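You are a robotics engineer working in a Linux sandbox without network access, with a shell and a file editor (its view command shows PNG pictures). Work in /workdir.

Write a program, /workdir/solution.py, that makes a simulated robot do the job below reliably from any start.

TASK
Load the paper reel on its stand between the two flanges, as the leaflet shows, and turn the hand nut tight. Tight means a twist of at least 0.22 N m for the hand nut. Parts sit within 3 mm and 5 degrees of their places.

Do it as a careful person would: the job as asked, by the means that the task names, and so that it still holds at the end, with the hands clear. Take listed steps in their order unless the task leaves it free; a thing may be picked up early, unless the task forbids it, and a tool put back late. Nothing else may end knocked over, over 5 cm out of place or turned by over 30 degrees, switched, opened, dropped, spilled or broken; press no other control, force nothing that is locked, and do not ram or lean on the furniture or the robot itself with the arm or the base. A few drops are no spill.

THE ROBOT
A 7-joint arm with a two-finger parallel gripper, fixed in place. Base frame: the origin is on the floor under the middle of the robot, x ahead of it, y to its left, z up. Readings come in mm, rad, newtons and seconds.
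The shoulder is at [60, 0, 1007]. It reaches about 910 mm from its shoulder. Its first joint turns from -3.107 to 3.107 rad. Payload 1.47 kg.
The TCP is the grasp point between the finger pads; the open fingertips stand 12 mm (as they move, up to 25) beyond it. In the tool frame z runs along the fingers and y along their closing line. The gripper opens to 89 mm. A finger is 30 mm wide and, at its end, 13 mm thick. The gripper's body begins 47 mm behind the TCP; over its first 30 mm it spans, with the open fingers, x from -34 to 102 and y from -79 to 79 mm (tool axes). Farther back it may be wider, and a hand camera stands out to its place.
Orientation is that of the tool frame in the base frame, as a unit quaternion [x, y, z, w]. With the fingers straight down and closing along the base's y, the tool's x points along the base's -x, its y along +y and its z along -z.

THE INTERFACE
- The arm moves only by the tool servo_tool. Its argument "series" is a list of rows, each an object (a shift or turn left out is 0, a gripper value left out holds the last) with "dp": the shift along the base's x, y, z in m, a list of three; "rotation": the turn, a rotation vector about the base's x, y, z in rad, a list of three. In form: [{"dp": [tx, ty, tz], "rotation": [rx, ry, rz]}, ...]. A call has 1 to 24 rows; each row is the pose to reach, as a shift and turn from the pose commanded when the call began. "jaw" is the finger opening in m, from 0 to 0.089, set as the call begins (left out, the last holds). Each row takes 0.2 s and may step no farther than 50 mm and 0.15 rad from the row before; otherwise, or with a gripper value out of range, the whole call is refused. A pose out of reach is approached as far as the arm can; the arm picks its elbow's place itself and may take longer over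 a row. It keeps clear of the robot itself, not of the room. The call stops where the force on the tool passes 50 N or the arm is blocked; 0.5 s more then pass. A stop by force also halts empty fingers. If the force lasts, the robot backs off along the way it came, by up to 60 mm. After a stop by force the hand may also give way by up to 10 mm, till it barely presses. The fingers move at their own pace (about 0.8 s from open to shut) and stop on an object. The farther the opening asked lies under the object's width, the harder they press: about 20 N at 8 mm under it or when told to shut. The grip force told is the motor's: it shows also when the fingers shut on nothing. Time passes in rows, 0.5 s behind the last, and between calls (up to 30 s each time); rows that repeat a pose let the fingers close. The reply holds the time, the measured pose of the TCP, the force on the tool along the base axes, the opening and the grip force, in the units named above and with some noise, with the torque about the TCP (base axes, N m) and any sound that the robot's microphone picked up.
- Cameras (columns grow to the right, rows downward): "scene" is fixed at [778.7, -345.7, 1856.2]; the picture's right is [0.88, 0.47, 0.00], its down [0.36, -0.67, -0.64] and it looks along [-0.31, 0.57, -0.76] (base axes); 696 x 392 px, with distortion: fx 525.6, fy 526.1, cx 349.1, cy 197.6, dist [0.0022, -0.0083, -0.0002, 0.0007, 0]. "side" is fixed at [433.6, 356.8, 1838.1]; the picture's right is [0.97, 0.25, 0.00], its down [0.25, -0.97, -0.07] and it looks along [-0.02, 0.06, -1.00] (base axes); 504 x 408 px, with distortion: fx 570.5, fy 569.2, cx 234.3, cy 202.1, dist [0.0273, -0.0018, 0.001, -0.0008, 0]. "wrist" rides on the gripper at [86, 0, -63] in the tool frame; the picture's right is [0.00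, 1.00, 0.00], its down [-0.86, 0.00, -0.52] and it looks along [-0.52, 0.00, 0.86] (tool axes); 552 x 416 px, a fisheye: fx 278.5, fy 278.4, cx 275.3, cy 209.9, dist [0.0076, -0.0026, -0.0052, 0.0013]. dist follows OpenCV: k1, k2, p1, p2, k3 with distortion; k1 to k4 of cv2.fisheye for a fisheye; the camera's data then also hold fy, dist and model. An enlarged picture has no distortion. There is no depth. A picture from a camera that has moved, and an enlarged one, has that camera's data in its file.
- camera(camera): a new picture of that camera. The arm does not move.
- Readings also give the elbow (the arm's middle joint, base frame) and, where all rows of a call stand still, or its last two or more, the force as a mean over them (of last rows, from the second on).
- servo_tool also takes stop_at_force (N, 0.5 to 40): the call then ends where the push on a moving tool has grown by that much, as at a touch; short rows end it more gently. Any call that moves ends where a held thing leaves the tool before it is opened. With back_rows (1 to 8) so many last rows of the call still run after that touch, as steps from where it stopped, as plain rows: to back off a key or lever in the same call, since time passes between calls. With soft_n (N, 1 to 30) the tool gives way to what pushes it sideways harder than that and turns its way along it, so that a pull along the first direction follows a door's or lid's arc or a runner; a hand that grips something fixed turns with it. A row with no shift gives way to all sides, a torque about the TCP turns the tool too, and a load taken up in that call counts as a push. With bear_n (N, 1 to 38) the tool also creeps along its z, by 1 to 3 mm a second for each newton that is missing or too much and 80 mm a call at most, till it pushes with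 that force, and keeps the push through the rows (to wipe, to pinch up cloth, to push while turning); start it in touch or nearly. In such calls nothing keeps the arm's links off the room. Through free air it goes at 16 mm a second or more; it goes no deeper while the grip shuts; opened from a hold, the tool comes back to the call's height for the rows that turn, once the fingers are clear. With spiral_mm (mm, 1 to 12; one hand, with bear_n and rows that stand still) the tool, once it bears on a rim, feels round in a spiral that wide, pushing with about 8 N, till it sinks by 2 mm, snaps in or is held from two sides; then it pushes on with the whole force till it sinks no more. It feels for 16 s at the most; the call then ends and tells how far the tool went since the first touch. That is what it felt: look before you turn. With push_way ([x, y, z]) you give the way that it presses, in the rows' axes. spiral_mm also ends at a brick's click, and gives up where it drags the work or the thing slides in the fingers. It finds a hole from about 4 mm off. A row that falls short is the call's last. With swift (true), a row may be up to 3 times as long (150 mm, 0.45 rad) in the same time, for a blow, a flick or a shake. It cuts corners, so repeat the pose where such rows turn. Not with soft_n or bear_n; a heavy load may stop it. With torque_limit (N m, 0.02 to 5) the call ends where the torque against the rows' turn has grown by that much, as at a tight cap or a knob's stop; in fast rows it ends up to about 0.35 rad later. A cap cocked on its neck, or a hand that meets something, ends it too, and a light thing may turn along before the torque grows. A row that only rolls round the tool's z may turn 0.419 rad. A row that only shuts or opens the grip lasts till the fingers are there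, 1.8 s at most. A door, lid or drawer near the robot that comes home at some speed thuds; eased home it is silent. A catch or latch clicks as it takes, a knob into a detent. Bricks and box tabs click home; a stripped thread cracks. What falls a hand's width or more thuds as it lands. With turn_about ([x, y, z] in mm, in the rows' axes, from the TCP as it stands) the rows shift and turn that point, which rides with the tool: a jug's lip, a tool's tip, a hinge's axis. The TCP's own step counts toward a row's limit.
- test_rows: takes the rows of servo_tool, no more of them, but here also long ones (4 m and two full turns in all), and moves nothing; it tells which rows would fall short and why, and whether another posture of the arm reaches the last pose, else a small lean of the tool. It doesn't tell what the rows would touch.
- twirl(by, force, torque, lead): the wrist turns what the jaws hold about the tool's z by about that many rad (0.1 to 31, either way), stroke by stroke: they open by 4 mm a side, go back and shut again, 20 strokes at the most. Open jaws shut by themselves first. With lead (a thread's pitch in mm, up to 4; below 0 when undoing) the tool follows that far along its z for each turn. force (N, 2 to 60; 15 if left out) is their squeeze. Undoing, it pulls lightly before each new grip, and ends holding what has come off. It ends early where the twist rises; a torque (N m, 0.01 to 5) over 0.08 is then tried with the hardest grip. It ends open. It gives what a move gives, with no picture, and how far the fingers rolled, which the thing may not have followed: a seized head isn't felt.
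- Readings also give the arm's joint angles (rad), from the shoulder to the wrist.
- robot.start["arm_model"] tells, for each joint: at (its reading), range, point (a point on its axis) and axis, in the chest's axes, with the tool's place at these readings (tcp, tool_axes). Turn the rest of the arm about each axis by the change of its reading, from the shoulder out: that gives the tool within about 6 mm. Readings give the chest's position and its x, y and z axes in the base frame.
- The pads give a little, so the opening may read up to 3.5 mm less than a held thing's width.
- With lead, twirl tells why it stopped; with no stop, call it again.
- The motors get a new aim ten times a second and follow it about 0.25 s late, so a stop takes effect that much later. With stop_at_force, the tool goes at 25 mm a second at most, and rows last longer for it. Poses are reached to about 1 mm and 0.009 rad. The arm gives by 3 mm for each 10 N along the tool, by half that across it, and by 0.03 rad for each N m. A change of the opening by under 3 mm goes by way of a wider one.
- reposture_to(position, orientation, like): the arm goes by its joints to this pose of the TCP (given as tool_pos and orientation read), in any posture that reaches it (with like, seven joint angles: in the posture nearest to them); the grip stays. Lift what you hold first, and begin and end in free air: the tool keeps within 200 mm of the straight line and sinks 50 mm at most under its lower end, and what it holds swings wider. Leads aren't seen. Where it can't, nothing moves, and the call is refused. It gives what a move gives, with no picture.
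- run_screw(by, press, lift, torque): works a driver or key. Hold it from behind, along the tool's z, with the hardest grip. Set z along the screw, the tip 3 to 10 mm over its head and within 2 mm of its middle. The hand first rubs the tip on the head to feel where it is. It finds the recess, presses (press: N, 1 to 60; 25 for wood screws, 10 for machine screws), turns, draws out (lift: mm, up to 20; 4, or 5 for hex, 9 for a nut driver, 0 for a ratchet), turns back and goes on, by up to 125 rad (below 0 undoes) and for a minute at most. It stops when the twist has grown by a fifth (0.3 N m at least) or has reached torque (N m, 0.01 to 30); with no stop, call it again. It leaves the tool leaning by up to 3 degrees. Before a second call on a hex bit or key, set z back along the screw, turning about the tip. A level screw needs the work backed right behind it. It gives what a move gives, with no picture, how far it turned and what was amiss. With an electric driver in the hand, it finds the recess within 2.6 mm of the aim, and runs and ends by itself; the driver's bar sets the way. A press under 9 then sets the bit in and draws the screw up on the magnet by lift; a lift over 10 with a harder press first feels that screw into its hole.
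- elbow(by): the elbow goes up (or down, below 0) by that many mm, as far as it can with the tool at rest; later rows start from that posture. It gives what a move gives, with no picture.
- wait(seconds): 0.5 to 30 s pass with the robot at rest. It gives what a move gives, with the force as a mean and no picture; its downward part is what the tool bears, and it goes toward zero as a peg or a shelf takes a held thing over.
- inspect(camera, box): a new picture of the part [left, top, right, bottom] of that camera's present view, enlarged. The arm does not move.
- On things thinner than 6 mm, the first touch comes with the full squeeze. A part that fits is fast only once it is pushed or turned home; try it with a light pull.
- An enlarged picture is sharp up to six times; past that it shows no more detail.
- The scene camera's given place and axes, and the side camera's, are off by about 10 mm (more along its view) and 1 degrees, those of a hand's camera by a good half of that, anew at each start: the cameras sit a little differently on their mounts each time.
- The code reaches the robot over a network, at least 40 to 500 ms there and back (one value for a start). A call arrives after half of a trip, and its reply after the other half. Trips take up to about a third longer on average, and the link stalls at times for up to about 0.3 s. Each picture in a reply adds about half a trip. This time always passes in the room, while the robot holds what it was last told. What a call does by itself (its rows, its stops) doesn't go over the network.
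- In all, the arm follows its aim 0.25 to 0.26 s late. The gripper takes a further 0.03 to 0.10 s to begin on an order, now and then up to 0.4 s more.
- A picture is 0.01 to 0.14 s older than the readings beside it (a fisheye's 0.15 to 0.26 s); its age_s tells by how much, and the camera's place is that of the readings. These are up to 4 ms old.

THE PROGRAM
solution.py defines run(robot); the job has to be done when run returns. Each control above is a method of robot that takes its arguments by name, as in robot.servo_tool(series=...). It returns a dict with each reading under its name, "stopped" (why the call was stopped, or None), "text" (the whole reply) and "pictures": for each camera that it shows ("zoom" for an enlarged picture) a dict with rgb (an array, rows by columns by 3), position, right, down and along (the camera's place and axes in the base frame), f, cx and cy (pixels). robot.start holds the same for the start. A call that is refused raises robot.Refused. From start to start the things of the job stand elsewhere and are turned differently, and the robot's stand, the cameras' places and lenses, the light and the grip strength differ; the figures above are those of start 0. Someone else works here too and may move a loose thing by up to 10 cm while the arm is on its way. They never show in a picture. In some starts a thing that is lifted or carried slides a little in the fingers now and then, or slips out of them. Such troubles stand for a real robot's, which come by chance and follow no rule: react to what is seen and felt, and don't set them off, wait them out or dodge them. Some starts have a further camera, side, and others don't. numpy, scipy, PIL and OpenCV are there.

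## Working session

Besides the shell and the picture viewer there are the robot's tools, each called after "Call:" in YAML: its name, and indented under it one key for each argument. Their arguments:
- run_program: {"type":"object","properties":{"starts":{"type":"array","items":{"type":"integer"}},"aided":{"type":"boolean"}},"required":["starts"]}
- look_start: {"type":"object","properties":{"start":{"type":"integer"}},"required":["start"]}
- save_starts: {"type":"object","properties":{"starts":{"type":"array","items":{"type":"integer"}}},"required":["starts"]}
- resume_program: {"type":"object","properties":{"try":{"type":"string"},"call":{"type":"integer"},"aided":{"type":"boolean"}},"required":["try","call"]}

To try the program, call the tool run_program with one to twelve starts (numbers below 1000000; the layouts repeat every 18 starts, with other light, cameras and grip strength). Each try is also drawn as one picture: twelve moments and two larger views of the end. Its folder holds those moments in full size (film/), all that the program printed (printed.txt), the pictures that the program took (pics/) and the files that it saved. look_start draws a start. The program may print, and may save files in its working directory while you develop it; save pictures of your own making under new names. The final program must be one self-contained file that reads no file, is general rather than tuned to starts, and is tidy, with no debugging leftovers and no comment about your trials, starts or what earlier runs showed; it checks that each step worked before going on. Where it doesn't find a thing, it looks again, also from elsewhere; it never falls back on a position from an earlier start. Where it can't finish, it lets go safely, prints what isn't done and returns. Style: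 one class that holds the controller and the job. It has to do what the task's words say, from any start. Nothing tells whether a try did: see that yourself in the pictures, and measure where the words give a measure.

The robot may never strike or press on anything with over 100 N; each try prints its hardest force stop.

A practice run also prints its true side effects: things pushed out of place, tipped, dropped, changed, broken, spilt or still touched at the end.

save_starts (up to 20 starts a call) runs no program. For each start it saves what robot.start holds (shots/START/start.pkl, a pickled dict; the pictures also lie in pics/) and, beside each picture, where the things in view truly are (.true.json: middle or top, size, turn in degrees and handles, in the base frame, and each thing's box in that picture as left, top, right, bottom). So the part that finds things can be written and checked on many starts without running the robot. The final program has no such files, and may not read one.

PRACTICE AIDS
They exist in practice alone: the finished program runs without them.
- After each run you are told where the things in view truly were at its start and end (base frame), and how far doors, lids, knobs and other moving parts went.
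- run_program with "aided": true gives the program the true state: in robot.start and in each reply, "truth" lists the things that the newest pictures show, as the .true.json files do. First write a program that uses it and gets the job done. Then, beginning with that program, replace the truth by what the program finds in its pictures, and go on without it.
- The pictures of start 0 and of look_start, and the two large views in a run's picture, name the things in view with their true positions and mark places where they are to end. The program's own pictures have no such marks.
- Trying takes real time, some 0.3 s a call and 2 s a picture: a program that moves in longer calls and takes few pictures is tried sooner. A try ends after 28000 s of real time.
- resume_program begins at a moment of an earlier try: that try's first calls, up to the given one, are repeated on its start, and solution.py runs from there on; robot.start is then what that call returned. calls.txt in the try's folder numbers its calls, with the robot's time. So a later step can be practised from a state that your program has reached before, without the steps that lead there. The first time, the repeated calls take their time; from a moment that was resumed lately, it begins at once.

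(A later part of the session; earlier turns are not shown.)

```bash
cd /workdir; sed -n 760,1100p dev/sol.py; cat dev/tail.py; cat dev/mk.py; cat dev/ed.py
```

```text
    def held_top(self):
        return self.place + self.turn.apply(self.held.offset)

    def upright(self):
        """The hand's attitude that stands the held part upright."""
        axis = self.turn.apply(self.held.axis)
        return self.turn if np.hypot(*axis[:2]) < 0.01 else self.tipped(axis).inv() * self.turn

    def hold(self, part, top, axis, sound):
        """Notes how a part sits in the hand. A sound hold can be checked by the camera."""
        back = self.turn.inv()
        self.held = Record(part=part, offset=back.apply(top - self.place), axis=back.apply(axis), sound=sound)

    def pick(self, part, tilts):
        """Takes up a part that lies about flat."""
        shunned = []
        for _ in range(4):
            grip = self.plan_grip(part, part.top, tilts, self.count_loaded(), shunned)
            if grip is None:
                break
            print("pick", part.name, part.top.round(1), "tilt", grip.tilt, "twist", round(grip.twist, 1), "side", grip.side)  # DEBUG
            lift = max(part.height - part.level + 35, 75 - part.level)
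            self.jaw(part.width + 14, rows=1)
            self.travel(self.grip_place(part, part.top, grip) + lift * UP, grip.turn)
            before = part.top
            self.confirm(part, 14)
            if np.linalg.norm(part.top - before) > 4:
                continue
            if self.take(part, grip):
                return self.draw_clear(part)
            shunned.append(grip.twist)
            self.move(self.place + lift * UP)
            self.confirm(part, 14)
        raise RuntimeError(f"the {part.name} could not be gripped")

    def confirm(self, part, reach):
        """Measures a part anew; for one that has fallen, also its height and axis."""
        found = self.measure(part, part.top, reach, *((9, part.axis) if part.astray else ()), share=0.35)
        if not found:
            raise RuntimeError(f"the {part.name} is no longer where it was seen")
        part.top, part.axis = found.top, found.axis

    def take(self, part, grip):
        """Lowers the fingers round a part and shuts them; tells whether they hold it."""
        near = (part.height - part.level + 5) * part.axis
        if self.feel(self.grip_place(part, part.top, grip) + near, 5):
            return False
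        self.confirm(part, 5)
        grip.turn = self.tipped(part.axis) * self.attitude(part.top, grip.twist, grip.tilt)
        place = self.grip_place(part, part.top, grip)
        self.settle(place + near, grip.turn)
        if part is self.lower:
            if not self.grip_cone(grip):
                return False
        else:
            if self.feel(place, 5, pace=4) and self.place[2] > place[2] + 3:
                return False
            self.jaw(0, rows=6)
        print("   grip", self.opening, self.reading["gripper_force"], (self.place - place).round(1), self.reading["force"])  # DEBUG
        width = self.opening
        if abs(width - part.width) < 5.5:
            self.hold(part, part.top, part.axis, sound=True)
            self.move(self.place + 6 * UP, pace=2)
            print("   lifted", self.opening, self.reading["force"])  # DEBUG
            if self.opening > width - (0.7 if part is self.lower else 4):
                part.axis = UP
                return True
            self.held = None
            self.feel(self.place - 6 * UP, 4, pace=2)
        self.jaw(part.width + 14)
        return False

    def grip_cone(self, grip):
        """A cone holds only at its very foot, and best where it feels narrowest."""
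        def grip_at(angle):
            trial = Record(**{**vars(grip), "turn": Rotation.from_rotvec(angle * axis) * grip.turn})
            place = self.grip_place(self.lower, self.lower.top, trial)
            self.jaw(57, 3 * axis, rows=2)
            self.settle(place + 5 * axis, trial.turn)
            if not self.feel(place - 5 * axis, 2.5, pace=1.5) or self.place[2] > place[2] + 4:
                return np.inf
            self.jaw(0, rows=5)
            print("   cone", round(angle, 2), self.opening, (self.place - place).round(1))  # DEBUG
            return self.opening

        axis, angles = self.lower.axis, (-0.17, -0.06, 0.06, 0.17)
        if self.feel(self.grip_place(self.lower, self.lower.top, grip) + 6 * axis, 4):
            return False
        widths = [grip_at(angle) for angle in angles]
        best = int(np.argmin(widths))
        return np.isfinite(widths[best] if best == len(angles) - 1 else grip_at(angles[best]))

    def draw_clear(self, part):
        """Draws a part that lies under the loaded flange out sideways, then lifts it a little."""
        outward = np.r_[(self.held_top() - self.spindle)[:2], 0]
        short = 82 + part.radius + 6 - np.linalg.norm(outward)
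        if self.lower.loaded and short > 0 and self.held_top()[2] - part.height < self.bench + 35:
            if self.feel(self.place + short * outward / np.linalg.norm(outward), 6):
                raise RuntimeError(f"the {part.name} cannot be drawn clear of the stand")
        self.move(self.place + 25 * UP, pace=7)

    def check_hold(self):
        """Measures how the part sits in the fingers."""
        part, axis = self.held.part, self.turn.apply(self.held.axis)
        found = self.measure(part, self.held_top(), 10, 9, axis if part.radius > 50 else None, share=0.35)
        if not found or np.linalg.norm(found.axis - axis) > 0.15:
            self.held.sound, part.astray = False, True
            raise RuntimeError(f"the {part.name} does not sit in the fingers as it should")
        self.hold(part, found.top, found.axis if part.radius > 50 else axis, sound=True)

    def let_go(self):
        """Opens the fingers and lifts them away. In the reel's core, the inner one stays in place."""
        part, closing = self.held.part, self.turn.apply([0, 1, 0])
        part.top, self.held = self.held_top(), None
        if part is self.reel:
            self.jaw(self.opening + 7, 2.5 * np.sign((self.place - part.top) @ closing) * closing, rows=5)
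        else:
            self.jaw(self.opening + (16 if part is self.nut else 12), rows=5)
        print("   released", self.reading["force"])  # DEBUG
        self.move(self.place + 30 * UP, pace=8)

    def set_down(self, handy=True):
        """Puts the held part on the open bench, if so wanted at a place that is handy for later."""
        part = self.held.part
        for top in self.free_places(part):
            pose = self.plan_release(top, np.arange(-1.5, 1.6, 0.5))
            if pose and (not handy or self.is_handy(part, top)):
                print("set down", part.name, top.round(0))  # DEBUG
                self.travel(pose[0] + 70 * UP, pose[1])
                self.feel(pose[0] - 8 * UP, 3.5, pace=4)
                self.let_go()
                part.top = top
                return
        raise RuntimeError(f"there is no free place for the {part.name}")

    def make_room(self, part):
        """Shifts parts that would be out of the hand's reach or in the way when their turn comes."""
        for other in self.parts[self.parts.index(part):]:
            if not self.is_handy(other, other.top):
                self.pick(other, TILTS)
                self.set_down()

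    def turn_up(self, part, middle, axis):
        """Grips a small part across its rim, however it lies, and turns it as far upright as the hand can."""
        radius, thickness = part.body
        top = middle + (part.height - radius * np.hypot(*axis[:2]) - thickness / 2 * abs(axis[2])) * UP
        grips = []
        for twist, tilt, level in product(np.arange(-1.8, 1.9, 0.1), (BACK, -0.3, 0, 0.3, 0.6, FORTH), (3, 7)):
            closing = self.attitude(top, twist).apply([0, 1, 0])
            lean = np.arctan2(np.cross(axis, UP) @ closing, axis[2])
            goal = np.clip(tilt + lean, BACK, FORTH)
            rest = max(abs(tilt + lean - goal) - (0.15 if part is self.nut else 0.6), 0)
            cost = 12 * abs(axis @ closing) + 4 * rest + 0.3 * (twist ** 2 + tilt ** 2 + goal ** 2) + level / 8
            grips.append(Record(twist=twist, tilt=tilt, level=level, side=0, goal=goal, cost=cost))
        grip = self.best_grip(part, top, grips, self.count_loaded())
        if grip is None:
            raise RuntimeError(f"the hand cannot get at the {part.name}")
        print("turn up", part.name, middle.round(0), axis.round(2), "twist", round(grip.twist, 1), "tilt", grip.tilt, "goal", round(grip.goal, 2), grip.level)  # DEBUG
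        place = self.grip_place(part, top, grip)
        self.jaw(part.width + 16, rows=1)
        self.travel(place + 70 * UP, grip.turn)
        if self.feel(place, 4) and self.place[2] > place[2] + 8:
            raise RuntimeError(f"the fingers do not get round the {part.name}")
        self.jaw(0, rows=6)
        print("   grip", self.opening, (self.place - place).round(1))  # DEBUG
        if abs(self.opening - part.width) > 6:
            raise RuntimeError(f"the fingers have missed the {part.name}")
        up = (grip.turn * self.attitude(top, grip.twist, grip.goal).inv()).apply(UP)
        self.hold(part, middle + (part.height - 8) * up, up, sound=False)
        self.move(self.place + 6 * UP, pace=2)
        self.draw_clear(part)

    def rescue(self, part):
        """Gets a part that has fallen back flat on the bench, unless it has fallen where it belongs."""
        is_next = part is self.parts[self.count_loaded()]
        if is_next and self.is_seated(part):
            part.top, part.axis, part.astray = self.seat(part), UP, False
            return
        for _ in range(6):
            middle, axis = self.locate(part)
            part.top, part.axis = middle + (part.edges[0][1] + part.body[1] / 2) * axis, UP
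            raised = part.top[2] - part.height - self.bench
            if axis[2] > 0.99 and abs(raised) < (3 if part.radius > 50 else 6):
                part.top[2] -= raised
                part.astray = False
            elif axis[2] > 0.99 and is_next and part is self.nut and self.is_on_spindle(part.top):
                part.astray = False
            elif part.radius < 50 and not self.is_on_spindle(middle):
                self.turn_up(part, middle, axis)
            elif axis[2] > 0.75:
                part.axis = axis
                self.pick(part, part.tilts if part is self.lower or self.is_on_spindle(middle) else TILTS)
            else:
                raise RuntimeError(f"the {part.name} stands on its edge")
            if not part.astray:
                return
            self.set_down()
        raise RuntimeError(f"the {part.name} does not come to lie flat")

    def seat(self, part):
        """Where the part's top is when it is loaded."""
        return np.r_[self.spindle[:2], self.bench + part.seat + part.height]

    def thread(self, part):
        """Lowers the held part over the spindle as far as it and the hand can go."""
        seat = self.seat(part)
        pose = self.plan_release(seat + (14 if part is self.bush else 0) * UP, np.arange(-1.6, 1.7, 0.2))
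        if pose is None:
            raise RuntimeError(f"the hand has no room to put the {part.name} on")
        over = self.spindle + (part.height + 12) * UP
        self.travel(over + 8 * UP - pose[1].apply(self.held.offset), pose[1])
        for _ in range(3):
            self.check_hold()
            turn = self.upright()
            self.settle(over + self.aside(part) - turn.apply(self.held.offset), turn, pace=10)
            corner = self.turn.apply([-15, 0, self.fingertip(self.opening)])[2]
            height = max(self.place[2] + seat[2] + part.gap - 3 - self.held_top()[2], self.spindle[2] - 126 - corner)
            self.lower_to(height)
            print("   thread", part.name, round(self.place[2] - height, 1), self.reading["force"], self.opening, (self.held_top() - seat).round(1))  # DEBUG
            if self.place[2] - height < (18 if part is self.reel else 6.5):
                return
            self.move(np.r_[self.place[:2], self.place[2] + over[2] - self.held_top()[2]], pace=10)
        raise RuntimeError(f"the {part.name} does not go down the spindle")

    def aside(self, part):
        """The reel goes on a little off centre, which leaves room for the finger in its core."""
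        closing = self.turn.apply([0, 1, 0]) * [1, 1, 0]
        return 3.5 * np.sign((self.place - self.held_top()) @ closing) * closing * (part is self.reel)

    def is_seated(self, part):
        """Looks from the side, where a wrong height shows."""
        seat = self.seat(part)
        turn, sights = self.attitude(seat, 0, 0.35), []
        self.jaw(89, rows=1)
        for left in (90, -90):
            camera = np.r_[self.beside(seat, 0, left)[:2], max(self.spindle[2] + 160, seat[2] + 200)]
            self.travel(camera - turn.apply(CAMERA), turn)
            found = self.measure(part, seat, 6, 6, share=0.35)
            if not found:
                return False
            sights.append((camera, found.top))
        top = least_squares(lambda point: np.ravel([np.cross(point - seen, seen - camera) for camera, seen in sights]), seat).x
        print("   seat", part.name, (top - seat).round(2))  # DEBUG
        return np.linalg.norm((top - seat)[:2]) < 3 and abs(top[2] - seat[2]) < 3

    def tighten(self):
        """Grips the nut on the spindle from straight above and runs it down until it is tight."""
        turn = self.attitude(self.spindle)
        place = np.r_[self.spindle[:2], self.nut.top[2] - 16 + self.fingertip(self.nut.width)]
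        self.jaw(62, rows=1)
        self.travel(place + 35 * UP, turn)
        self.settle(place + 22 * UP, turn)
        if self.feel(place, 4):
            raise RuntimeError("the fingers do not get round the hand nut")
        self.settle(place)
        for _ in range(8):
            self.reading = self.robot.twirl(by=31, force=15, torque=0.22, lead=1.75)
            print("   twirl", self.reading["tool_pos"], self.reading["text"].split("1.0]]")[-1].replace("\n", "; "))  # DEBUG
            if self.reading["stopped"] and self.pull_tight():
                return self.move(self.place + 45 * UP, pace=10)
        raise RuntimeError("the hand nut does not get tight")

    def pull_tight(self):
        """Turns the nut on in small steps until the mean twist is high or the pads ride up on its lobes."""
        lobes = round((self.reading["joint angles"][6] + 0.6) / (np.pi / 3))
        self.jaw(60, rows=2)
        self.move(self.place, Rotation.from_rotvec(lobes * np.pi / 3 * UP) * self.turn)
        self.jaw(0, rows=6)
        twists, narrowest = [0] * 4, self.opening
        while 30 < self.opening < narrowest + 2.5 and len(twists) < 55 and np.mean(twists[-4:]) < TIGHT:
            self.servo([dict(rotation=[0, 0, -0.03])])
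            twists.append(self.reading["ft_torque"][2])
            narrowest = min(narrowest, self.opening)
        print("   twists", np.round(twists[4:], 2).tolist(), narrowest, self.opening, self.reading["joint angles"][6])  # DEBUG
        self.jaw(60)
        return np.mean(twists[-4:]) >= SNUG

    # ------------------------------------------------------------------ the job

    def load(self, part):
        for other in self.parts:
            if other.astray:
                self.rescue(other)
        if not self.is_on_spindle(part.top):
            self.survey()
            self.make_room(part)
            self.pick(part, part.tilts)
            self.thread(part)
            self.let_go()
        part.astray = True
        if part is self.nut:
            self.tighten()
        if not self.is_seated(part):
            raise RuntimeError(f"the {part.name} is not on its seat")
        part.astray, part.loaded = False, True

    def recover(self):
        """Puts down what the hand holds and lifts it clear."""
        if self.held:
            self.set_down(handy=False)
        self.jaw(self.opening + 10)
        self.move(np.r_[self.place[:2], max(self.place[2], self.bench + SPINDLE + 50)], pace=12)
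        self.jaw(89)

    def attempt(self, step, *arguments):
        """Does a step, trying again after a mishap; tells whether it got done."""
        for _ in range(8):
            try:
                step(*arguments)
                return True
            except (RuntimeError, self.robot.Refused) as mishap:
                print(f"Mishap: {mishap}.")
                print("      ", self.place, self.reading["force"], self.opening, self.reading["stopped"])  # DEBUG
            try:
                self.recover()
            except (RuntimeError, self.robot.Refused) as mishap:
                print(f"Mishap while clearing the hand: {mishap}.")
        return False

    def run(self):
        if self.spindle is not None or self.attempt(self.explore):
            for part in self.parts:
                if not part.loaded and not self.attempt(self.load, part):
                    break
        undone = [part.name for part in self.parts if not part.loaded]
        print("Not done: " + ", ".join(undone) + "." if undone else "The reel is loaded and the hand nut is tight.")


def run(robot):
    ReelLoader(robot).run()


# ---------------------------------------------------------------- development harness
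import pickle as _pickle, copy as _copy


class _Spy:
    def __init__(s, robot, n):
        s.robot, s.n, s.start, s.Refused = robot, n, robot.start, robot.Refused
        s.trace = []

    def __getattr__(s, name):
        f = getattr(s.robot, name)

        def g(**kw):
            s.n += 1
            r = f(**kw)
            if name not in ("camera", "inspect", "test_rows"):
                s.trace.append(f"{s.n} {name} t={r['t']} p={r['tool_pos']} F={r['force']} w={r['gripper_width']} g={r['gripper_force']} "
                               f"q={r['joint angles']} {r.get('heard') or ''} {r['stopped'] or ''} "
                               + " ".join(f"{k}={v}" for k, v in kw.items() if k != 'series'))
                if r.get("heard"):
                    print("      heard", r["heard"], "call", s.n)
            return r
        return g


class _Dev(ReelLoader):
    fits = []

    def snap(self, tag):
        state = {k: v for k, v in self.__dict__.items() if k not in ("robot",)}
        _pickle.dump(state, open(f"state_{self.robot.n:03d}_{tag.replace(' ', '_')}.pkl", "wb"))
        print(f"  [{self.robot.n}] {tag} t={self.reading['t']} q={self.reading['joint angles']}")

    def fit(self, view, thing, guess, *a, **k):
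        found = super().fit(view, thing, guess, *a, **k)
        v = _copy.copy(view)
        v.rgb = cv2.imencode(".png", view.rgb)[1]
        self.fits.append((self.robot.n, v, _copy.copy(thing), guess, a, k, found, self.place, self.turn, self.held is not None))
        return found


for _name in ("load", "thread", "tighten", "pick", "is_seated", "recover"):
    def _wrap(name):
        def method(self, *a, **k):
            self.snap(name + "_" + (getattr(a[0], "name", "") if a else ""))
            return getattr(ReelLoader, name)(self, *a, **k)
        return method
    if hasattr(ReelLoader, _name):
        setattr(_Dev, _name, _wrap(_name))


_log = open("log.txt", "w")
_print = print


def print(*a):
    _print(*a, file=_log, flush=True)
    if not str(a[0]).startswith((" ", "pick", "plate", "calib")):
        _print(*a)


def run(robot):
    if RESUME:
        self = _Dev.__new__(_Dev)
        self.__dict__.update(_pickle.load(open(RESUME, "rb")))
        for part, spec in zip(self.parts, PARTS):
            part.__dict__.update(spec)
        self.robot = _Spy(robot, int(RESUME.split("state_")[1][:3]))
        self.reading = robot.start
    else:
        self = _Dev(_Spy(robot, 0))
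    try:
        exec(CODE, globals(), dict(self=self))
    finally:
        _pickle.dump(self.fits, open("fits.pkl", "wb"))
        open("trace.txt", "w").write("\n".join(self.robot.trace) + "\n")
import sys, glob
src = open('/workdir/dev/sol.py').read()
resume = None; code = "self.run()"
if len(sys.argv) > 1 and sys.argv[1] != '-':
    resume = glob.glob('/workdir/runs/' + sys.argv[1])[0]
if len(sys.argv) > 2:
    code = sys.argv[2]
    if code.endswith('.py'): code = open(code).read()
open('/workdir/solution.py', 'w').write(src + f"\nRESUME = {resume!r}\nCODE = {code!r}\n" + open('/workdir/dev/tail.py').read())
print(resume)
P='/workdir/dev/sol.py'
s=open(P).read()
def rep(a,b):
    global s
    assert s.count(a)==1,(s.count(a),a)
    s=s.replace(a,b)
def between(a,b,new):
    global s
    assert s.count(a)==1,(s.count(a),a)
    i=s.index(a); j=s.index(b,i+len(a))
    s=s[:i]+new+s[j:]
def save():
    compile(s,'sol','exec'); open(P,'w').write(s)
```

```bash
cd /workdir; python3 dev/mk.py; tail -5 solution.py
```

```text
None
    try:
        exec(CODE, globals(), dict(self=self))
    finally:
        _pickle.dump(self.fits, open("fits.pkl", "wb"))
        open("trace.txt", "w").write("\n".join(self.robot.trace) + "\n")
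```

Call:
run_program:
  starts: [306,307,308,309,310,311,312,313,314,315,316,317]

```text
start 306: the program ran to its end; ended at 664 s after 272 calls; force stops 0; side effects: none; picture: runs/027_start306/film.png
truly, at the start (base frame, mm): bronze bush middle [243.0, 387.0, 747.0], turned -139.0 degrees; hardboard flange middle [195.0, 532.0, 761.0], turned -41.0 degrees; paper reel middle [387.0, 609.0, 770.0], turned 121.0 degrees; hardboard flange middle [533.0, 251.0, 761.0], turned -55.0 degrees; brake collar middle [544.0, 526.0, 748.0], turned 60.0 degrees; hand nut middle [644.0, 397.0, 752.0], turned 133.0 degrees
truly, at the end (base frame, mm): bronze bush middle [420.0, 421.0, 759.0], turned -159.0 degrees; hardboard flange middle [420.0, 421.0, 787.0], turned -65.0 degrees; paper reel middle [421.0, 421.0, 816.0], turned 108.0 degrees; hardboard flange middle [421.0, 420.0, 845.0], turned -32.0 degrees; brake collar middle [420.0, 421.0, 874.0], turned 73.0 degrees; hand nut middle [421.0, 421.0, 894.0], turned 128.0 degrees; leaflet middle [698.0, 636.0, 873.0], turned -42.0 degrees
set down brake collar [562. 526. 755.]
The reel is loaded and the hand nut is tight.

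start 307: the program ran to its end; ended at 917 s after 508 calls; force stops 0; side effects: none; picture: runs/027_start307/film.png
truly, at the start (base frame, mm): bronze bush middle [643.0, 368.0, 747.0], turned 53.0 degrees; hardboard flange middle [224.0, 514.0, 761.0], turned -42.0 degrees; paper reel middle [436.0, 579.0, 770.0], turned 47.0 degrees; hardboard flange middle [563.0, 237.0, 761.0], turned -60.0 degrees; brake collar middle [532.0, 476.0, 748.0], turned 36.0 degrees; hand nut middle [721.0, 395.0, 752.0], turned -55.0 degrees
truly, at the end (base frame, mm): bronze bush middle [420.0, 421.0, 759.0], turned 91.0 degrees; hardboard flange middle [421.0, 421.0, 787.0], turned -62.0 degrees; paper reel middle [421.0, 420.0, 816.0], turned 40.0 degrees; hardboard flange middle [420.0, 421.0, 845.0], turned -25.0 degrees; brake collar middle [421.0, 421.0, 874.0], turned 53.0 degrees; hand nut middle [421.0, 421.0, 894.0], turned -58.0 degrees
set down brake collar [586. 478. 756.]
Mishap: the brake collar slipped out of the fingers.
set down brake collar [586. 478. 756.]
Mishap: the brake collar slipped out of the fingers.
Mishap: the bush slipped out of the fingers.
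Mishap: the lower flange slipped out of the fingers.
Mishap: the brake collar slipped out of the fingers.
The reel is loaded and the hand nut is tight.

start 308: the program ran to its end; ended at 664 s after 272 calls; force stops 0; side effects: none; picture: runs/027_start308/film.png
truly, at the start (base frame, mm): bronze bush middle [398.0, 439.0, 747.0], turned 24.0 degrees; hardboard flange middle [122.0, 491.0, 761.0], turned -84.0 degrees; paper reel middle [289.0, 644.0, 770.0], turned -45.0 degrees; hardboard flange middle [358.0, 268.0, 761.0], turned -33.0 degrees; brake collar middle [359.0, 520.0, 748.0], turned 16.0 degrees; hand nut middle [533.0, 419.0, 752.0], turned 33.0 degrees
truly, at the end (base frame, mm): bronze bush middle [279.0, 421.0, 759.0], turned 73.0 degrees; hardboard flange middle [279.0, 421.0, 787.0], turned -102.0 degrees; paper reel middle [280.0, 421.0, 816.0], turned -54.0 degrees; hardboard flange middle [280.0, 421.0, 845.0], turned -35.0 degrees; brake collar middle [279.0, 421.0, 874.0], turned 18.0 degrees; hand nut middle [279.0, 421.0, 894.0], turned 32.0 degrees; leaflet middle [572.0, 626.0, 873.0], turned -45.0 degrees
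set down brake collar [391. 532. 755.]
The reel is loaded and the hand nut is tight.

start 309: the program ran to its end; ended at 644 s after 317 calls; force stops 0; side effects: none; picture: runs/027_start309/film.png
truly, at the start (base frame, mm): bronze bush middle [724.0, 281.0, 747.0], turned -81.0 degrees; hardboard flange middle [192.0, 439.0, 761.0], turned -44.0 degrees; paper reel middle [330.0, 643.0, 770.0], turned -26.0 degrees; hardboard flange middle [489.0, 193.0, 761.0], turned -80.0 degrees; brake collar middle [497.0, 489.0, 748.0], turned 48.0 degrees; hand nut middle [657.0, 392.0, 752.0], turned -35.0 degrees
truly, at the end (base frame, mm): bronze bush middle [385.0, 386.0, 759.0], turned -157.0 degrees; hardboard flange middle [385.0, 386.0, 787.0], turned -65.0 degrees; paper reel middle [386.0, 385.0, 816.0], turned -45.0 degrees; hardboard flange middle [385.0, 385.0, 845.0], turned -57.0 degrees; brake collar middle [385.0, 386.0, 874.0], turned 50.0 degrees; hand nut middle [385.0, 386.0, 894.0], turned -40.0 degrees
Mishap: the bush is no longer where it was seen.
Mishap: the bush slipped out of the fingers.
The reel is loaded and the hand nut is tight.

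start 310: the program ran to its end; ended at 696 s after 337 calls; force stops 0; side effects: none; picture: runs/027_start310/film.png
truly, at the start (base frame, mm): bronze bush middle [390.0, 554.0, 747.0], turned -41.0 degrees; hardboard flange middle [111.0, 578.0, 761.0], turned 39.0 degrees; paper reel middle [275.0, 687.0, 770.0], turned -55.0 degrees; hardboard flange middle [360.0, 316.0, 761.0], turned -20.0 degrees; brake collar middle [458.0, 512.0, 748.0], turned 179.0 degrees; hand nut middle [561.0, 348.0, 752.0], turned 119.0 degrees
truly, at the end (base frame, mm): bronze bush middle [279.0, 492.0, 759.0], turned -36.0 degrees; hardboard flange middle [280.0, 492.0, 787.0], turned 31.0 degrees; paper reel middle [281.0, 492.0, 816.0], turned -59.0 degrees; hardboard flange middle [280.0, 492.0, 845.0], turned -8.0 degrees; brake collar middle [280.0, 492.0, 874.0], turned -161.0 degrees; hand nut middle [279.0, 491.0, 894.0], turned 117.0 degrees; leaflet middle [498.0, 780.0, 873.0], turned -41.0 degrees
Mishap: the reel slipped out of the fingers.
Mishap: the hand nut slipped out of the fingers.
The reel is loaded and the hand nut is tight.

start 311: the program ran to its end; ended at 849 s after 455 calls; force stops 0; side effects: none; picture: runs/027_start311/film.png
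truly, at the start (base frame, mm): bronze bush middle [385.0, 582.0, 747.0], turned -113.0 degrees; hardboard flange middle [125.0, 580.0, 761.0], turned -43.0 degrees; paper reel middle [302.0, 710.0, 770.0], turned -65.0 degrees; hardboard flange middle [401.0, 325.0, 761.0], turned -50.0 degrees; brake collar middle [481.0, 456.0, 748.0], turned -84.0 degrees; hand nut middle [611.0, 448.0, 752.0], turned -44.0 degrees
truly, at the end (base frame, mm): bronze bush middle [350.0, 491.0, 759.0], turned 59.0 degrees; hardboard flange middle [350.0, 492.0, 787.0], turned -75.0 degrees; paper reel middle [349.0, 492.0, 816.0], turned -86.0 degrees; hardboard flange middle [350.0, 492.0, 845.0], turned -24.0 degrees; brake collar middle [350.0, 492.0, 874.0], turned -118.0 degrees; hand nut middle [350.0, 492.0, 894.0], turned -39.0 degrees; leaflet middle [649.0, 685.0, 873.0], turned -43.0 degrees
Mishap: the bush is no longer where it was seen.
set down bush [496. 550. 754.]
Mishap: the bush slipped out of the fingers.
Mishap: the bush slipped out of the fingers.
Mishap: the bush slipped out of the fingers.
Mishap: the hand nut slipped out of the fingers.
The reel is loaded and the hand nut is tight.

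start 312: the program ran to its end; ended at 565 s after 274 calls; force stops 0; side effects: none; picture: runs/027_start312/film.png
truly, at the start (base frame, mm): bronze bush middle [608.0, 434.0, 747.0], turned -47.0 degrees; hardboard flange middle [57.0, 595.0, 761.0], turned -46.0 degrees; paper reel middle [227.0, 736.0, 770.0], turned -72.0 degrees; hardboard flange middle [366.0, 394.0, 761.0], turned -60.0 degrees; brake collar middle [324.0, 647.0, 748.0], turned 73.0 degrees; hand nut middle [474.0, 492.0, 752.0], turned 156.0 degrees
truly, at the end (base frame, mm): bronze bush middle [280.0, 492.0, 759.0], turned -19.0 degrees; hardboard flange middle [279.0, 492.0, 787.0], turned -74.0 degrees; paper reel middle [279.0, 492.0, 816.0], turned -92.0 degrees; hardboard flange middle [279.0, 492.0, 845.0], turned -70.0 degrees; brake collar middle [279.0, 492.0, 874.0], turned 55.0 degrees; hand nut middle [279.0, 491.0, 894.0], turned 153.0 degrees; leaflet middle [593.0, 650.0, 873.0], turned -45.0 degrees
set down brake collar [337. 658. 756.]
The reel is loaded and the hand nut is tight.

start 313: the program ran to its end; ended at 614 s after 304 calls; force stops 0; side effects: none; picture: runs/027_start313/film.png
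truly, at the start (base frame, mm): bronze bush middle [208.0, 412.0, 747.0], turned -56.0 degrees; hardboard flange middle [95.0, 566.0, 761.0], turned -48.0 degrees; paper reel middle [339.0, 611.0, 770.0], turned 145.0 degrees; hardboard flange middle [452.0, 340.0, 761.0], turned -81.0 degrees; brake collar middle [477.0, 557.0, 748.0], turned -176.0 degrees; hand nut middle [642.0, 406.0, 752.0], turned 130.0 degrees; new element middle [608.0, 7.0, 756.0], turned -45.0 degrees
truly, at the end (base frame, mm): bronze bush middle [314.0, 456.0, 759.0], turned -63.0 degrees; hardboard flange middle [314.0, 456.0, 787.0], turned -104.0 degrees; paper reel middle [315.0, 457.0, 816.0], turned 139.0 degrees; hardboard flange middle [314.0, 456.0, 845.0], turned -73.0 degrees; brake collar middle [315.0, 457.0, 874.0], turned -168.0 degrees; hand nut middle [314.0, 456.0, 894.0], turned 75.0 degrees; leaflet middle [605.0, 696.0, 873.0], turned -43.0 degrees
Mishap: the arm did not get there (stopped in row 3: the arm was blocked (arm near the robot's body); the commanded pose is now the measured one).
set down lower flange [106. 571. 782.]
The reel is loaded and the hand nut is tight.

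start 314: the program ran to its end; ended at 924 s after 480 calls; force stops 0; side effects: none; picture: runs/027_start314/film.png
truly, at the start (base frame, mm): bronze bush middle [683.0, 255.0, 747.0], turned -96.0 degrees; hardboard flange middle [194.0, 509.0, 761.0], turned 72.0 degrees; paper reel middle [330.0, 664.0, 770.0], turned -39.0 degrees; hardboard flange middle [360.0, 304.0, 761.0], turned -36.0 degrees; brake collar middle [478.0, 385.0, 748.0], turned 66.0 degrees; hand nut middle [530.0, 522.0, 752.0], turned 112.0 degrees
truly, at the end (base frame, mm): bronze bush middle [350.0, 421.0, 759.0], turned 6.0 degrees; hardboard flange middle [350.0, 421.0, 787.0], turned -59.0 degrees; paper reel middle [350.0, 422.0, 816.0], turned -55.0 degrees; hardboard flange middle [350.0, 421.0, 845.0], turned -49.0 degrees; brake collar middle [349.0, 421.0, 874.0], turned 18.0 degrees; hand nut middle [350.0, 421.0, 894.0], turned 94.0 degrees; leaflet middle [645.0, 639.0, 873.0], turned -48.0 degrees
Mishap: the lower flange slipped out of the fingers.
Mishap: the arm did not get there (stopped in row 3: the arm was blocked (arm near the robot's body); the commanded pose is now the measured one).
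Mishap: the lower flange slipped out of the fingers.
Mishap: the lower flange slipped out of the fingers.
The reel is loaded and the hand nut is tight.

start 315: the program ran to its end; ended at 733 s after 347 calls; force stops 0; side effects: none; picture: runs/027_start315/film.png
truly, at the start (base frame, mm): bronze bush middle [412.0, 510.0, 747.0], turned 128.0 degrees; hardboard flange middle [138.0, 529.0, 761.0], turned -37.0 degrees; paper reel middle [298.0, 647.0, 770.0], turned 165.0 degrees; hardboard flange middle [467.0, 218.0, 761.0], turned -75.0 degrees; brake collar middle [555.0, 373.0, 748.0], turned 54.0 degrees; hand nut middle [592.0, 454.0, 752.0], turned -24.0 degrees
truly, at the end (base frame, mm): bronze bush middle [350.0, 421.0, 759.0], turned 165.0 degrees; hardboard flange middle [350.0, 421.0, 787.0], turned -55.0 degrees; paper reel middle [351.0, 420.0, 816.0], turned 148.0 degrees; hardboard flange middle [350.0, 420.0, 845.0], turned -39.0 degrees; brake collar middle [351.0, 421.0, 874.0], turned 68.0 degrees; hand nut middle [350.0, 421.0, 894.0], turned -30.0 degrees; leaflet middle [600.0, 676.0, 873.0], turned -45.0 degrees
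Mishap: the bush slipped out of the fingers.
turn up bush [380. 464. 758.] [-0.05 -0.04  1.  ] twist -0.3 tilt -0.3 goal -0.36 7
set down bush [196. 394. 754.]
The reel is loaded and the hand nut is tight.

start 316: the program ran to its end; ended at 635 s after 287 calls; force stops 0; side effects: none; picture: runs/027_start316/film.png
truly, at the start (base frame, mm): bronze bush middle [454.0, 520.0, 747.0], turned 69.0 degrees; hardboard flange middle [91.0, 611.0, 761.0], turned 104.0 degrees; paper reel middle [241.0, 757.0, 770.0], turned -43.0 degrees; hardboard flange middle [350.0, 354.0, 761.0], turned -74.0 degrees; brake collar middle [387.0, 569.0, 748.0], turned -154.0 degrees; hand nut middle [583.0, 315.0, 752.0], turned 159.0 degrees
truly, at the end (base frame, mm): bronze bush middle [279.0, 492.0, 759.0], turned 88.0 degrees; hardboard flange middle [280.0, 492.0, 787.0], turned 74.0 degrees; paper reel middle [280.0, 491.0, 816.0], turned -25.0 degrees; hardboard flange middle [279.0, 492.0, 845.0], turned -70.0 degrees; brake collar middle [280.0, 492.0, 874.0], turned 154.0 degrees; hand nut middle [279.0, 492.0, 894.0], turned 142.0 degrees; leaflet middle [514.0, 770.0, 873.0], turned -49.0 degrees
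Mishap: the reel does not go down the spindle.
set down reel [229. 763. 800.]
The reel is loaded and the hand nut is tight.

start 317: the program ran to its end; ended at 632 s after 272 calls; force stops 0; side effects: none; picture: runs/027_start317/film.png
truly, at the start (base frame, mm): bronze bush middle [359.0, 456.0, 747.0], turned -105.0 degrees; hardboard flange middle [74.0, 554.0, 761.0], turned 147.0 degrees; paper reel middle [258.0, 628.0, 770.0], turned 49.0 degrees; hardboard flange middle [422.0, 237.0, 761.0], turned -59.0 degrees; brake collar middle [485.0, 379.0, 748.0], turned 124.0 degrees; hand nut middle [587.0, 381.0, 752.0], turned -96.0 degrees
truly, at the end (base frame, mm): bronze bush middle [279.0, 421.0, 759.0], turned -86.0 degrees; hardboard flange middle [280.0, 421.0, 787.0], turned 129.0 degrees; paper reel middle [280.0, 420.0, 816.0], turned 37.0 degrees; hardboard flange middle [279.0, 420.0, 845.0], turned -58.0 degrees; brake collar middle [279.0, 421.0, 874.0], turned 145.0 degrees; hand nut middle [279.0, 421.0, 894.0], turned -110.0 degrees; leaflet middle [520.0, 675.0, 873.0], turned -48.0 degrees
set down bush [409. 505. 753.]
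The reel is loaded and the hand nut is tight.
```

```bash
cd /workdir/runs; for s in 313 314; do echo == $s; grep -n -B8 -A6 "arm did not" 027_start$s/log.txt | cut -c1-260; grep -B4 -A3 "blocked" 027_start$s/trace.txt | cut -c1-260; done; echo; grep -n -B22 -A14 "does not go" 027_start316/log.txt | cut -c1-220
```

```text
== 313
36-   cone -0.17 50.6 [ 0.6  0.5 -0. ]
37-   cone -0.06 49.7 [ 0.5 -0.3  0.4]
38-   cone 0.06 49.4 [-0.9 -0.2  0.4]
39-   cone 0.17 49.9 [0.6 0.3 0.2]
40-   cone 0.06 49.0 [-0.   0.1  0.3]
41-   grip 49.0 27.6 [ 0.2 -0.1  0.3] [0.3, 0.2, 3.7]
42-   lifted 49.0 [0.4, -1.0, -2.5]
43-  [107] thread_lower flange t=153.1 q=[-0.562, -0.668, 2.103, 2.342, -0.335, -0.133, 1.185]
44:Mishap: the arm did not get there (stopped in row 3: the arm was blocked (arm near the robot's body); the commanded pose is now the measured one).
45-       [ 91.8 561.3 827.4] [0.4, -0.8, -2.6] 49.0 stopped in row 3: the arm was blocked (arm near the robot's body); the commanded pose is now the measured one
46-  [108] recover_ t=154.7 q=[-0.564, -0.63, 2.065, 2.32, -0.572, -0.099, 1.374]
47-set down lower flange [106. 571. 782.]
48-   measure lower flange [ 1.28  1.47 -0.15] [-0.001 -0.001] 0.89
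49-   released [0.1, -0.6, 0.3]
50-  [118] load_lower flange t=177.1 q=[-0.614, -0.316, 2.232, 2.023, -0.656, 0.728, 1.642]
104 servo_tool t=147.6 p=[91.6, 561.1, 786.1] F=[0.3, -0.2, 1.8] w=56.6 g=0.2 q=[-0.614, -0.761, 2.164, 2.325, -0.316, -0.199, 1.225]  stopped in row 6: the force on the tool changed by as much as was asked; the commanded pose now lies on the row's line, as fa
105 servo_tool t=149.6 p=[91.5, 561.3, 787.2] F=[0.3, 0.2, 3.7] w=49.0 g=27.6 q=[-0.611, -0.761, 2.161, 2.325, -0.316, -0.199, 1.225]   jaw=0.0
106 servo_tool t=151.2 p=[92.0, 561.5, 792.9] F=[0.4, -1.0, -2.5] w=49.0 g=27.6 q=[-0.604, -0.744, 2.152, 2.328, -0.319, -0.185, 1.218]   
107 servo_tool t=153.1 p=[91.5, 560.8, 817.3] F=[0.4, 0.0, -2.4] w=49.0 g=27.4 q=[-0.562, -0.668, 2.103, 2.342, -0.335, -0.133, 1.185]   
108 servo_tool t=154.7 p=[91.8, 561.3, 827.4] F=[0.4, -0.8, -2.6] w=49.0 g=27.7 q=[-0.564, -0.63, 2.065, 2.32, -0.572, -0.099, 1.374]  stopped in row 3: the arm was blocked (arm near the robot's body); the commanded pose is now the measured one 
109 servo_tool t=156.9 p=[92.9, 561.2, 966.4] F=[-0.4, -0.6, -1.5] w=49.0 g=27.4 q=[-0.225, -0.119, 1.772, 2.241, -0.84, 0.377, 1.326]   
111 servo_tool t=160.5 p=[99.7, 569.4, 963.9] F=[-0.1, 0.4, -2.6] w=49.0 g=28.1 q=[-0.548, -0.309, 2.168, 2.002, -0.62, 0.761, 1.6]   
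112 servo_tool t=162.5 p=[101.0, 568.4, 855.8] F=[0.3, -0.9, -1.8] w=49.0 g=27.3 q=[-0.679, -0.524, 2.276, 2.08, -0.614, 0.513, 1.742]   
== 314
50-  [118] recover_ t=187.4 q=[0.122, -0.346, 1.236, 2.426, -0.421, 0.251, 1.038]
51-  [121] load_lower flange t=192.7 q=[0.12, -0.346, 1.236, 2.426, -0.421, 0.251, 1.038]
52-  [121] is_seated_lower flange t=192.7 q=[0.12, -0.346, 1.236, 2.426, -0.421, 0.251, 1.038]
53-   measure lower flange [ -2.72   2.54 -16.88] [-0. -0.] 0.17
54-   sweep [0.72, 0.73, 0.74, 0.7, 0.61, 0.55, 0.46, 0.36, 0.25, 0.15, 0.06, 0.05, 0.05]
55-   match [194.6 511.6 757.4] [0.01 0.01 1.  ] 3.07 
56-  [151] pick_lower flange t=234.6 q=[0.728, -0.414, 0.215, 2.313, 0.154, 0.702, -0.11]
57-pick lower flange [194.9 511.8 782. ] tilt 0.73 twist -0.6 side 0
58:Mishap: the arm did not get there (stopped in row 3: the arm was blocked (arm near the robot's body); the commanded pose is now the measured one).
59-       [191.9 508.3 923.7] [-0.6, 0.6, -0.5] 63.4 stopped in row 3: the arm was blocked (arm near the robot's body); the commanded pose is now the measured one
60-  [154] recover_ t=240.8 q=[-0.178, -0.419, 1.539, 2.438, -0.415, 0.161, 1.162]
61-  [157] load_lower flange t=246.0 q=[-0.059, -0.387, 1.419, 2.416, -0.407, 0.232, 1.121]
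62-  [159] pick_lower flange t=248.6 q=[0.768, -0.424, 0.176, 2.33, 0.12, 0.695, -0.087]
63-pick lower flange [194.9 511.8 782. ] tilt 0.73 twist -0.6 side 0
64-   measure lower flange [-2.69  0.04 -0.  ] [-0. -0.] 0.92
147 servo_tool t=231.0 p=[308.3, 531.3, 1083.2] F=[-0.6, -0.8, 0.5] w=88.6 g=0.0 q=[0.745, -0.023, 0.389, 1.943, -0.003, 0.681, 0.01]   
150 servo_tool t=234.6 p=[327.0, 390.7, 1081.7] F=[0.2, -0.9, 0.6] w=88.6 g=0.1 q=[0.728, -0.414, 0.215, 2.313, 0.154, 0.702, -0.11]   
152 servo_tool t=237.0 p=[327.0, 390.7, 1081.7] F=[-0.3, -1.0, 0.4] w=63.4 g=0.0 q=[0.728, -0.414, 0.215, 2.313, 0.152, 0.703, -0.11]   jaw=0.064
153 servo_tool t=239.5 p=[192.3, 504.5, 946.9] F=[-0.2, 0.4, 0.0] w=63.4 g=0.1 q=[-0.03, -0.393, 1.391, 2.431, -0.401, 0.227, 1.119]   
154 servo_tool t=240.8 p=[191.9, 508.3, 923.7] F=[-0.6, 0.6, -0.5] w=63.4 g=0.0 q=[-0.178, -0.419, 1.539, 2.438, -0.415, 0.161, 1.162]  stopped in row 3: the arm was blocked (arm near the robot's body); the commanded pose is now the measured one 
155 servo_tool t=242.9 p=[192.5, 507.4, 923.6] F=[0.0, -0.8, 0.1] w=73.6 g=0.2 q=[-0.178, -0.419, 1.538, 2.438, -0.415, 0.162, 1.162]   jaw=0.0734
156 servo_tool t=244.3 p=[192.6, 509.0, 947.7] F=[1.1, 0.2, -0.4] w=73.6 g=0.1 q=[-0.059, -0.386, 1.417, 2.416, -0.407, 0.232, 1.121]   
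157 servo_tool t=246.0 p=[192.8, 508.9, 947.6] F=[-0.7, 1.1, -0.4] w=88.2 g=0.0 q=[-0.059, -0.387, 1.419, 2.416, -0.407, 0.232, 1.121]   jaw=0.089

44-   measure lower flange [-0.14 -0.02  0.11] [-0.002 -0.006] 0.85
45-   thread lower flange 2.8 [0.1, -0.5, 3.0] 49.2 [ 0.   0.5 -0.2]
46-   released [0.1, -0.2, 0.0]
47-  [109] is_seated_lower flange t=173.3 q=[1.237, 0.236, -0.162, 2.281, 1.571, 0.463, -2.084]
48-   measure lower flange [0.31 0.95 0.15] [ 0. -0.] 0.77
49-   measure lower flange [ 0.45  1.02 -0.14] [-0. -0.] 0.8
50-   seat lower flange [ 0.43  0.96 -0.13]
51-  [115] load_reel t=181.5 q=[0.963, -0.157, -0.021, 2.332, 0.119, 0.627, -0.295]
52-  [117] pick_reel t=183.9 q=[1.065, -0.321, 0.08, 2.246, 0.038, 0.675, -0.023]
53-pick reel [241.8 757.5 800.1] tilt 0.5 twist 0.2 side -42.5
54-   measure reel [-0.81 -0.63 -0.01] [ 0. -0.] 0.82
55-   measure reel [-0.19 -0.18 -0.01] [ 0. -0.] 0.81
56-   grip 46.3 27.5 [ 0.2 -0.4  0.7] [2.3, 0.2, 3.1]
57-   lifted 46.3 [-0.5, 0.0, -4.4]
58-  [128] thread_reel t=203.2 q=[1.239, 0.899, 0.194, 1.311, -0.101, 0.454, -0.136]
59-   measure reel [-1.69 -0.41 -0.63] [-0.003 -0.011] 0.81
60-   measure reel [-0.06 -0.05  0.24] [ 0.003 -0.011] 0.81
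61-   thread reel 22.0 [-3.2, -0.5, -2.8] 46.3 [-4.4  0.5 35.1]
62-   measure reel [ 0.11  0.06 -0.05] [-0.003 -0.005] 0.82
63-   thread reel 22.6 [-1.8, -0.2, -3.0] 46.3 [-4.   0.6 35.6]
64-   measure reel [-0.01 -0.   -0.09] [-0.003 -0.009] 0.79
65-   thread reel 23.2 [-0.1, 0.3, -4.7] 46.3 [-3.5  0.3 36.2]
66:Mishap: the reel does not go down the spindle.
67-       [235.1 488.3 969.1] [-0.2, -0.6, -5.1] 46.3 None
68-  [147] recover_ t=241.6 q=[0.833, -0.105, 0.36, 2.314, 0.426, 0.496, -0.684]
69-set down reel [229. 763. 800.]
70-   measure reel [-0.    0.03  0.05] [-0.003 -0.008] 0.81
71-   released [-0.7, 0.3, 0.4]
72-  [157] load_reel t=264.0 q=[1.1, 0.791, 0.398, 1.178, -0.059, 0.782, -0.492]
73-  [159] pick_reel t=267.3 q=[0.81, -0.337, 0.304, 2.244, 0.182, 0.686, -0.141]
74-pick reel [229.  762.9 800.1] tilt 0.5 twist 0.2 side -42.5
75-   measure reel [-0.19  1.15 -0.01] [ 0. -0.] 0.81
76-   measure reel [ 0.09 -0.16 -0.01] [ 0. -0.] 0.67
77-   grip 45.9 27.1 [-0.5 -0.5  2. ] [1.4, -1.0, 2.2]
78-   lifted 45.4 [-1.1, -0.9, -4.8]
79-  [170] thread_reel t=287.3 q=[1.157, 0.937, 0.34, 1.269, -0.305, 0.489, -0.021]
80-   measure reel [-1.49 -0.35 -2.04] [ 0.018 -0.067] 0.83
```

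```bash
cd /workdir/runs; for d in 021_* 022_* 027_*; do [ -f $d/log.txt ] && echo "$d $(grep -E 'pick reel|thread reel' $d/log.txt | sed -e 's/pick reel \[[^]]*\]//' | tr '\n' '|' | cut -c1-330)"; done; sed -n 80,92p 027_start316/log.txt
```

```text
021_start200  tilt 0.35 twist -0.0 side 42.5|   thread reel 0.2 [-0.6, -0.1, -4.7] 44.1 [ 2.2 -1.9 13.2]|
021_start202  tilt 0.35 twist -0.0 side 42.5|   thread reel 1.0 [0.2, -0.1, -4.1] 43.7 [ 2.5 -0.9 14. ]|
021_start203  tilt 0.35 twist 0.4 side -42.5|   thread reel 0.1 [-0.7, 0.3, -6.0] 43.6 [-3.4  1.1 13.1]|
021_start204  tilt 0.35 twist 0.4 side -42.5| tilt 0.35 twist 0.4 side -42.5|   thread reel 0.6 [0.7, -0.4, -4.8] 43.2 [-3.7  0.6 13.6]|
021_start205  tilt 0.35 twist -0.0 side 42.5| tilt 0.35 twist -0.0 side 42.5| tilt 0.35 twist -0.0 side 42.5|   thread reel -0.3 [-0.7, -0.2, -5.1] 44.0 [ 2.9 -2.  12.8]|
021_start206  tilt 0.35 twist -0.0 side 42.5|   thread reel -0.8 [-0.4, 0.9, -3.3] 43.3 [ 2.  -2.1 12.3]|
021_start208  tilt 0.5 twist 0.2 side -42.5|   thread reel 0.1 [0.4, 0.0, -4.1] 44.5 [-3.6  1.3 13.2]|
021_start209  tilt 0.35 twist -0.0 side 42.5|   thread reel -0.7 [-0.6, 0.2, -4.7] 43.9 [ 2.6 -2.2 12.5]|
021_start210  tilt 0.35 twist -0.0 side 42.5|   thread reel -0.6 [0.0, 0.7, -5.1] 42.3 [ 0.3 -2.9 12.3]|
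021_start211  tilt 0.5 twist -0.0 side 42.5|   thread reel 0.1 [-1.1, 0.2, -4.4] 44.5 [ 2.8 -2.2 13.2]|
021_start212  tilt 0.35 twist -0.0 side 42.5|   thread reel -0.5 [0.1, 0.5, -5.5] 44.1 [ 2.2 -1.8 12.5]|
021_start213  tilt 0.35 twist -0.0 side 42.5|   thread reel 0.6 [-0.9, 1.0, -5.1] 43.3 [ 3.3 -1.2 13.4]|
022_start216  tilt 0.35 twist -0.0 side 42.5|   thread reel 1.8 [1.7, -2.5, -2.4] 44.6 [ 3.5 -2.6 15. ]|
022_start217  tilt 0.35 twist -0.0 side 42.5|   thread reel 0.8 [0.9, -2.3, -4.0] 43.7 [ 3.3 -2.9 14. ]|
022_start219  tilt 0.35 twist -0.0 side 42.5|   thread reel 2.6 [0.6, -0.9, -5.0] 45.5 [ 1.8 -3.2 15.7]|
022_start222  tilt 0.35 twist 0.4 side -42.5|   thread reel 0.6 [-0.8, 0.0, -2.8] 44.4 [-4.   0.9 13.7]|
022_start223  tilt 0.35 twist -0.0 side 42.5|   thread reel 0.3 [-1.3, 1.2, -5.2] 44.1 [ 3.7 -2.  13.5]|
022_start225  tilt 0.35 twist -0.0 side 42.5| tilt 0.35 twist -0.0 side 42.5|   thread reel 0.6 [-0.5, -1.8, -4.1] 44.1 [ 2.3 -2.3 13.7]|
022_start227 
022_start228 
022_start230  tilt 0.35 twist -0.0 side 42.5|   thread reel -0.8 [-0.8, -0.1, -5.7] 44.9 [ 2.4 -2.5 12.3]|
022_start232  tilt 0.35 twist -0.0 side 42.5| tilt 0.35 twist -0.0 side 42.5| tilt 0.35 twist -0.0 side 42.5|   thread reel -0.5 [-0.6, 0.6, -4.0] 45.0 [ 2.8 -2.3 12.5]|
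022_start233  tilt 0.35 twist -0.0 side 42.5|   thread reel 0.4 [-0.7, -2.9, -4.5] 44.6 [ 2.4 -1.6 13.5]|
022_start240  tilt 0.35 twist 0.4 side -42.5|   thread reel 18.1 [-1.7, 0.5, -4.2] 44.3 [-3.8  0.1 31.1]|   thread reel 19.9 [-3.0, -1.5, -4.8] 44.3 [-3.6  0.7 32.9]|   thread reel 1.3 [0.6, 0.4, -4.8] 44.3 [-4.1  1.2 14.4]|
027_start306  tilt 0.35 twist -0.0 side 42.5|   thread reel 3.6 [2.9, -2.5, -5.7] 44.2 [ 3.8 -2.1 16.7]|
027_start307  tilt 0.35 twist -0.0 side 42.5|   thread reel 4.5 [0.8, -0.8, -4.4] 44.4 [ 2.1 -3.7 17.4]|
027_start308  tilt 0.35 twist -0.0 side 42.5|   thread reel 2.5 [2.9, -0.6, -6.0] 44.9 [ 3.4 -1.4 15.5]|
027_start309  tilt 0.35 twist -0.0 side 42.5|   thread reel 1.1 [2.0, -1.6, -3.6] 44.6 [ 3.  -2.3 14.2]|
027_start310  tilt 0.35 twist -0.0 side 42.5| tilt 0.35 twist -0.0 side 42.5|   thread reel 0.9 [0.1, -2.0, -0.3] 44.5 [ 3.7 -1.9 14.3]|
027_start311  tilt 0.35 twist 0.4 side -42.5|   thread reel 0.4 [-1.6, -0.2, -3.9] 44.8 [-3.1  1.  13.5]|
027_start312  tilt 0.35 twist 0.4 side -42.5|   thread reel 1.5 [0.1, -0.5, -5.0] 44.6 [-4.   1.9 14.6]|
027_start313  tilt 0.35 twist -0.0 side 42.5|   thread reel 0.5 [-0.9, -1.8, -1.9] 44.2 [ 3.8 -1.7 13.9]|
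027_start314  tilt 0.35 twist -0.0 side 42.5|   thread reel 8.2 [-0.1, -1.7, -4.4] 44.4 [ 2.9 -0.5 21.3]|
027_start315  tilt 0.35 twist -0.0 side 42.5|   thread reel -0.6 [0.1, -0.3, -4.5] 44.0 [ 1.8 -2.2 12.4]|
027_start316  tilt 0.5 twist 0.2 side -42.5|   thread reel 22.0 [-3.2, -0.5, -2.8] 46.3 [-4.4  0.5 35.1]|   thread reel 22.6 [-1.8, -0.2, -3.0] 46.3 [-4.   0.6 35.6]|   thread reel 23.2 [-0.1, 0.3, -4.7] 46.3 [-3.5  0.3 36.2]| tilt 0.5 twist 0.2 side -42.5|   thread reel 0.9 [-2.3, 0.6, -3.5] 45.2 [-3.5 -0.3 13.8]|
027_start317  tilt 0.35 twist -0.0 side 42.5|   thread reel 1.5 [-1.7, -0.1, -4.1] 44.9 [ 3.4 -1.9 14.5]|
   measure reel [-1.49 -0.35 -2.04] [ 0.018 -0.067] 0.83
   measure reel [-0.07  0.11  0.13] [ 0.021 -0.068] 0.81
   thread reel 0.9 [-2.3, 0.6, -3.5] 45.2 [-3.5 -0.3 13.8]
   released [-3.5, -1.6, -2.5]
  [179] is_seated_reel t=306.0 q=[0.613, 0.059, 0.613, 2.374, 0.295, 0.318, -0.602]
   measure reel [ 0.82 -0.22 -0.3 ] [ 0. -0.] 0.96
   measure reel [ 0.93  0.08 -0.38] [-0. -0.] 0.94
   seat reel [ 0.89 -0.08 -0.31]
  [185] load_upper flange t=313.5 q=[0.473, -0.176, 0.461, 2.325, 0.246, 0.642, -0.384]
  [187] pick_upper flange t=316.0 q=[0.555, -0.379, 0.532, 2.241, 0.323, 0.703, -0.23]
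pick upper flange [349.  353.7 782.1] tilt 0.5 twist 0.6 side 0
   measure upper flange [ 0.51 -0.11 -0.  ] [ 0. -0.] 0.79
   measure upper flange [-0.34 -0.09 -0.  ] [ 0. -0.] 0.75
```

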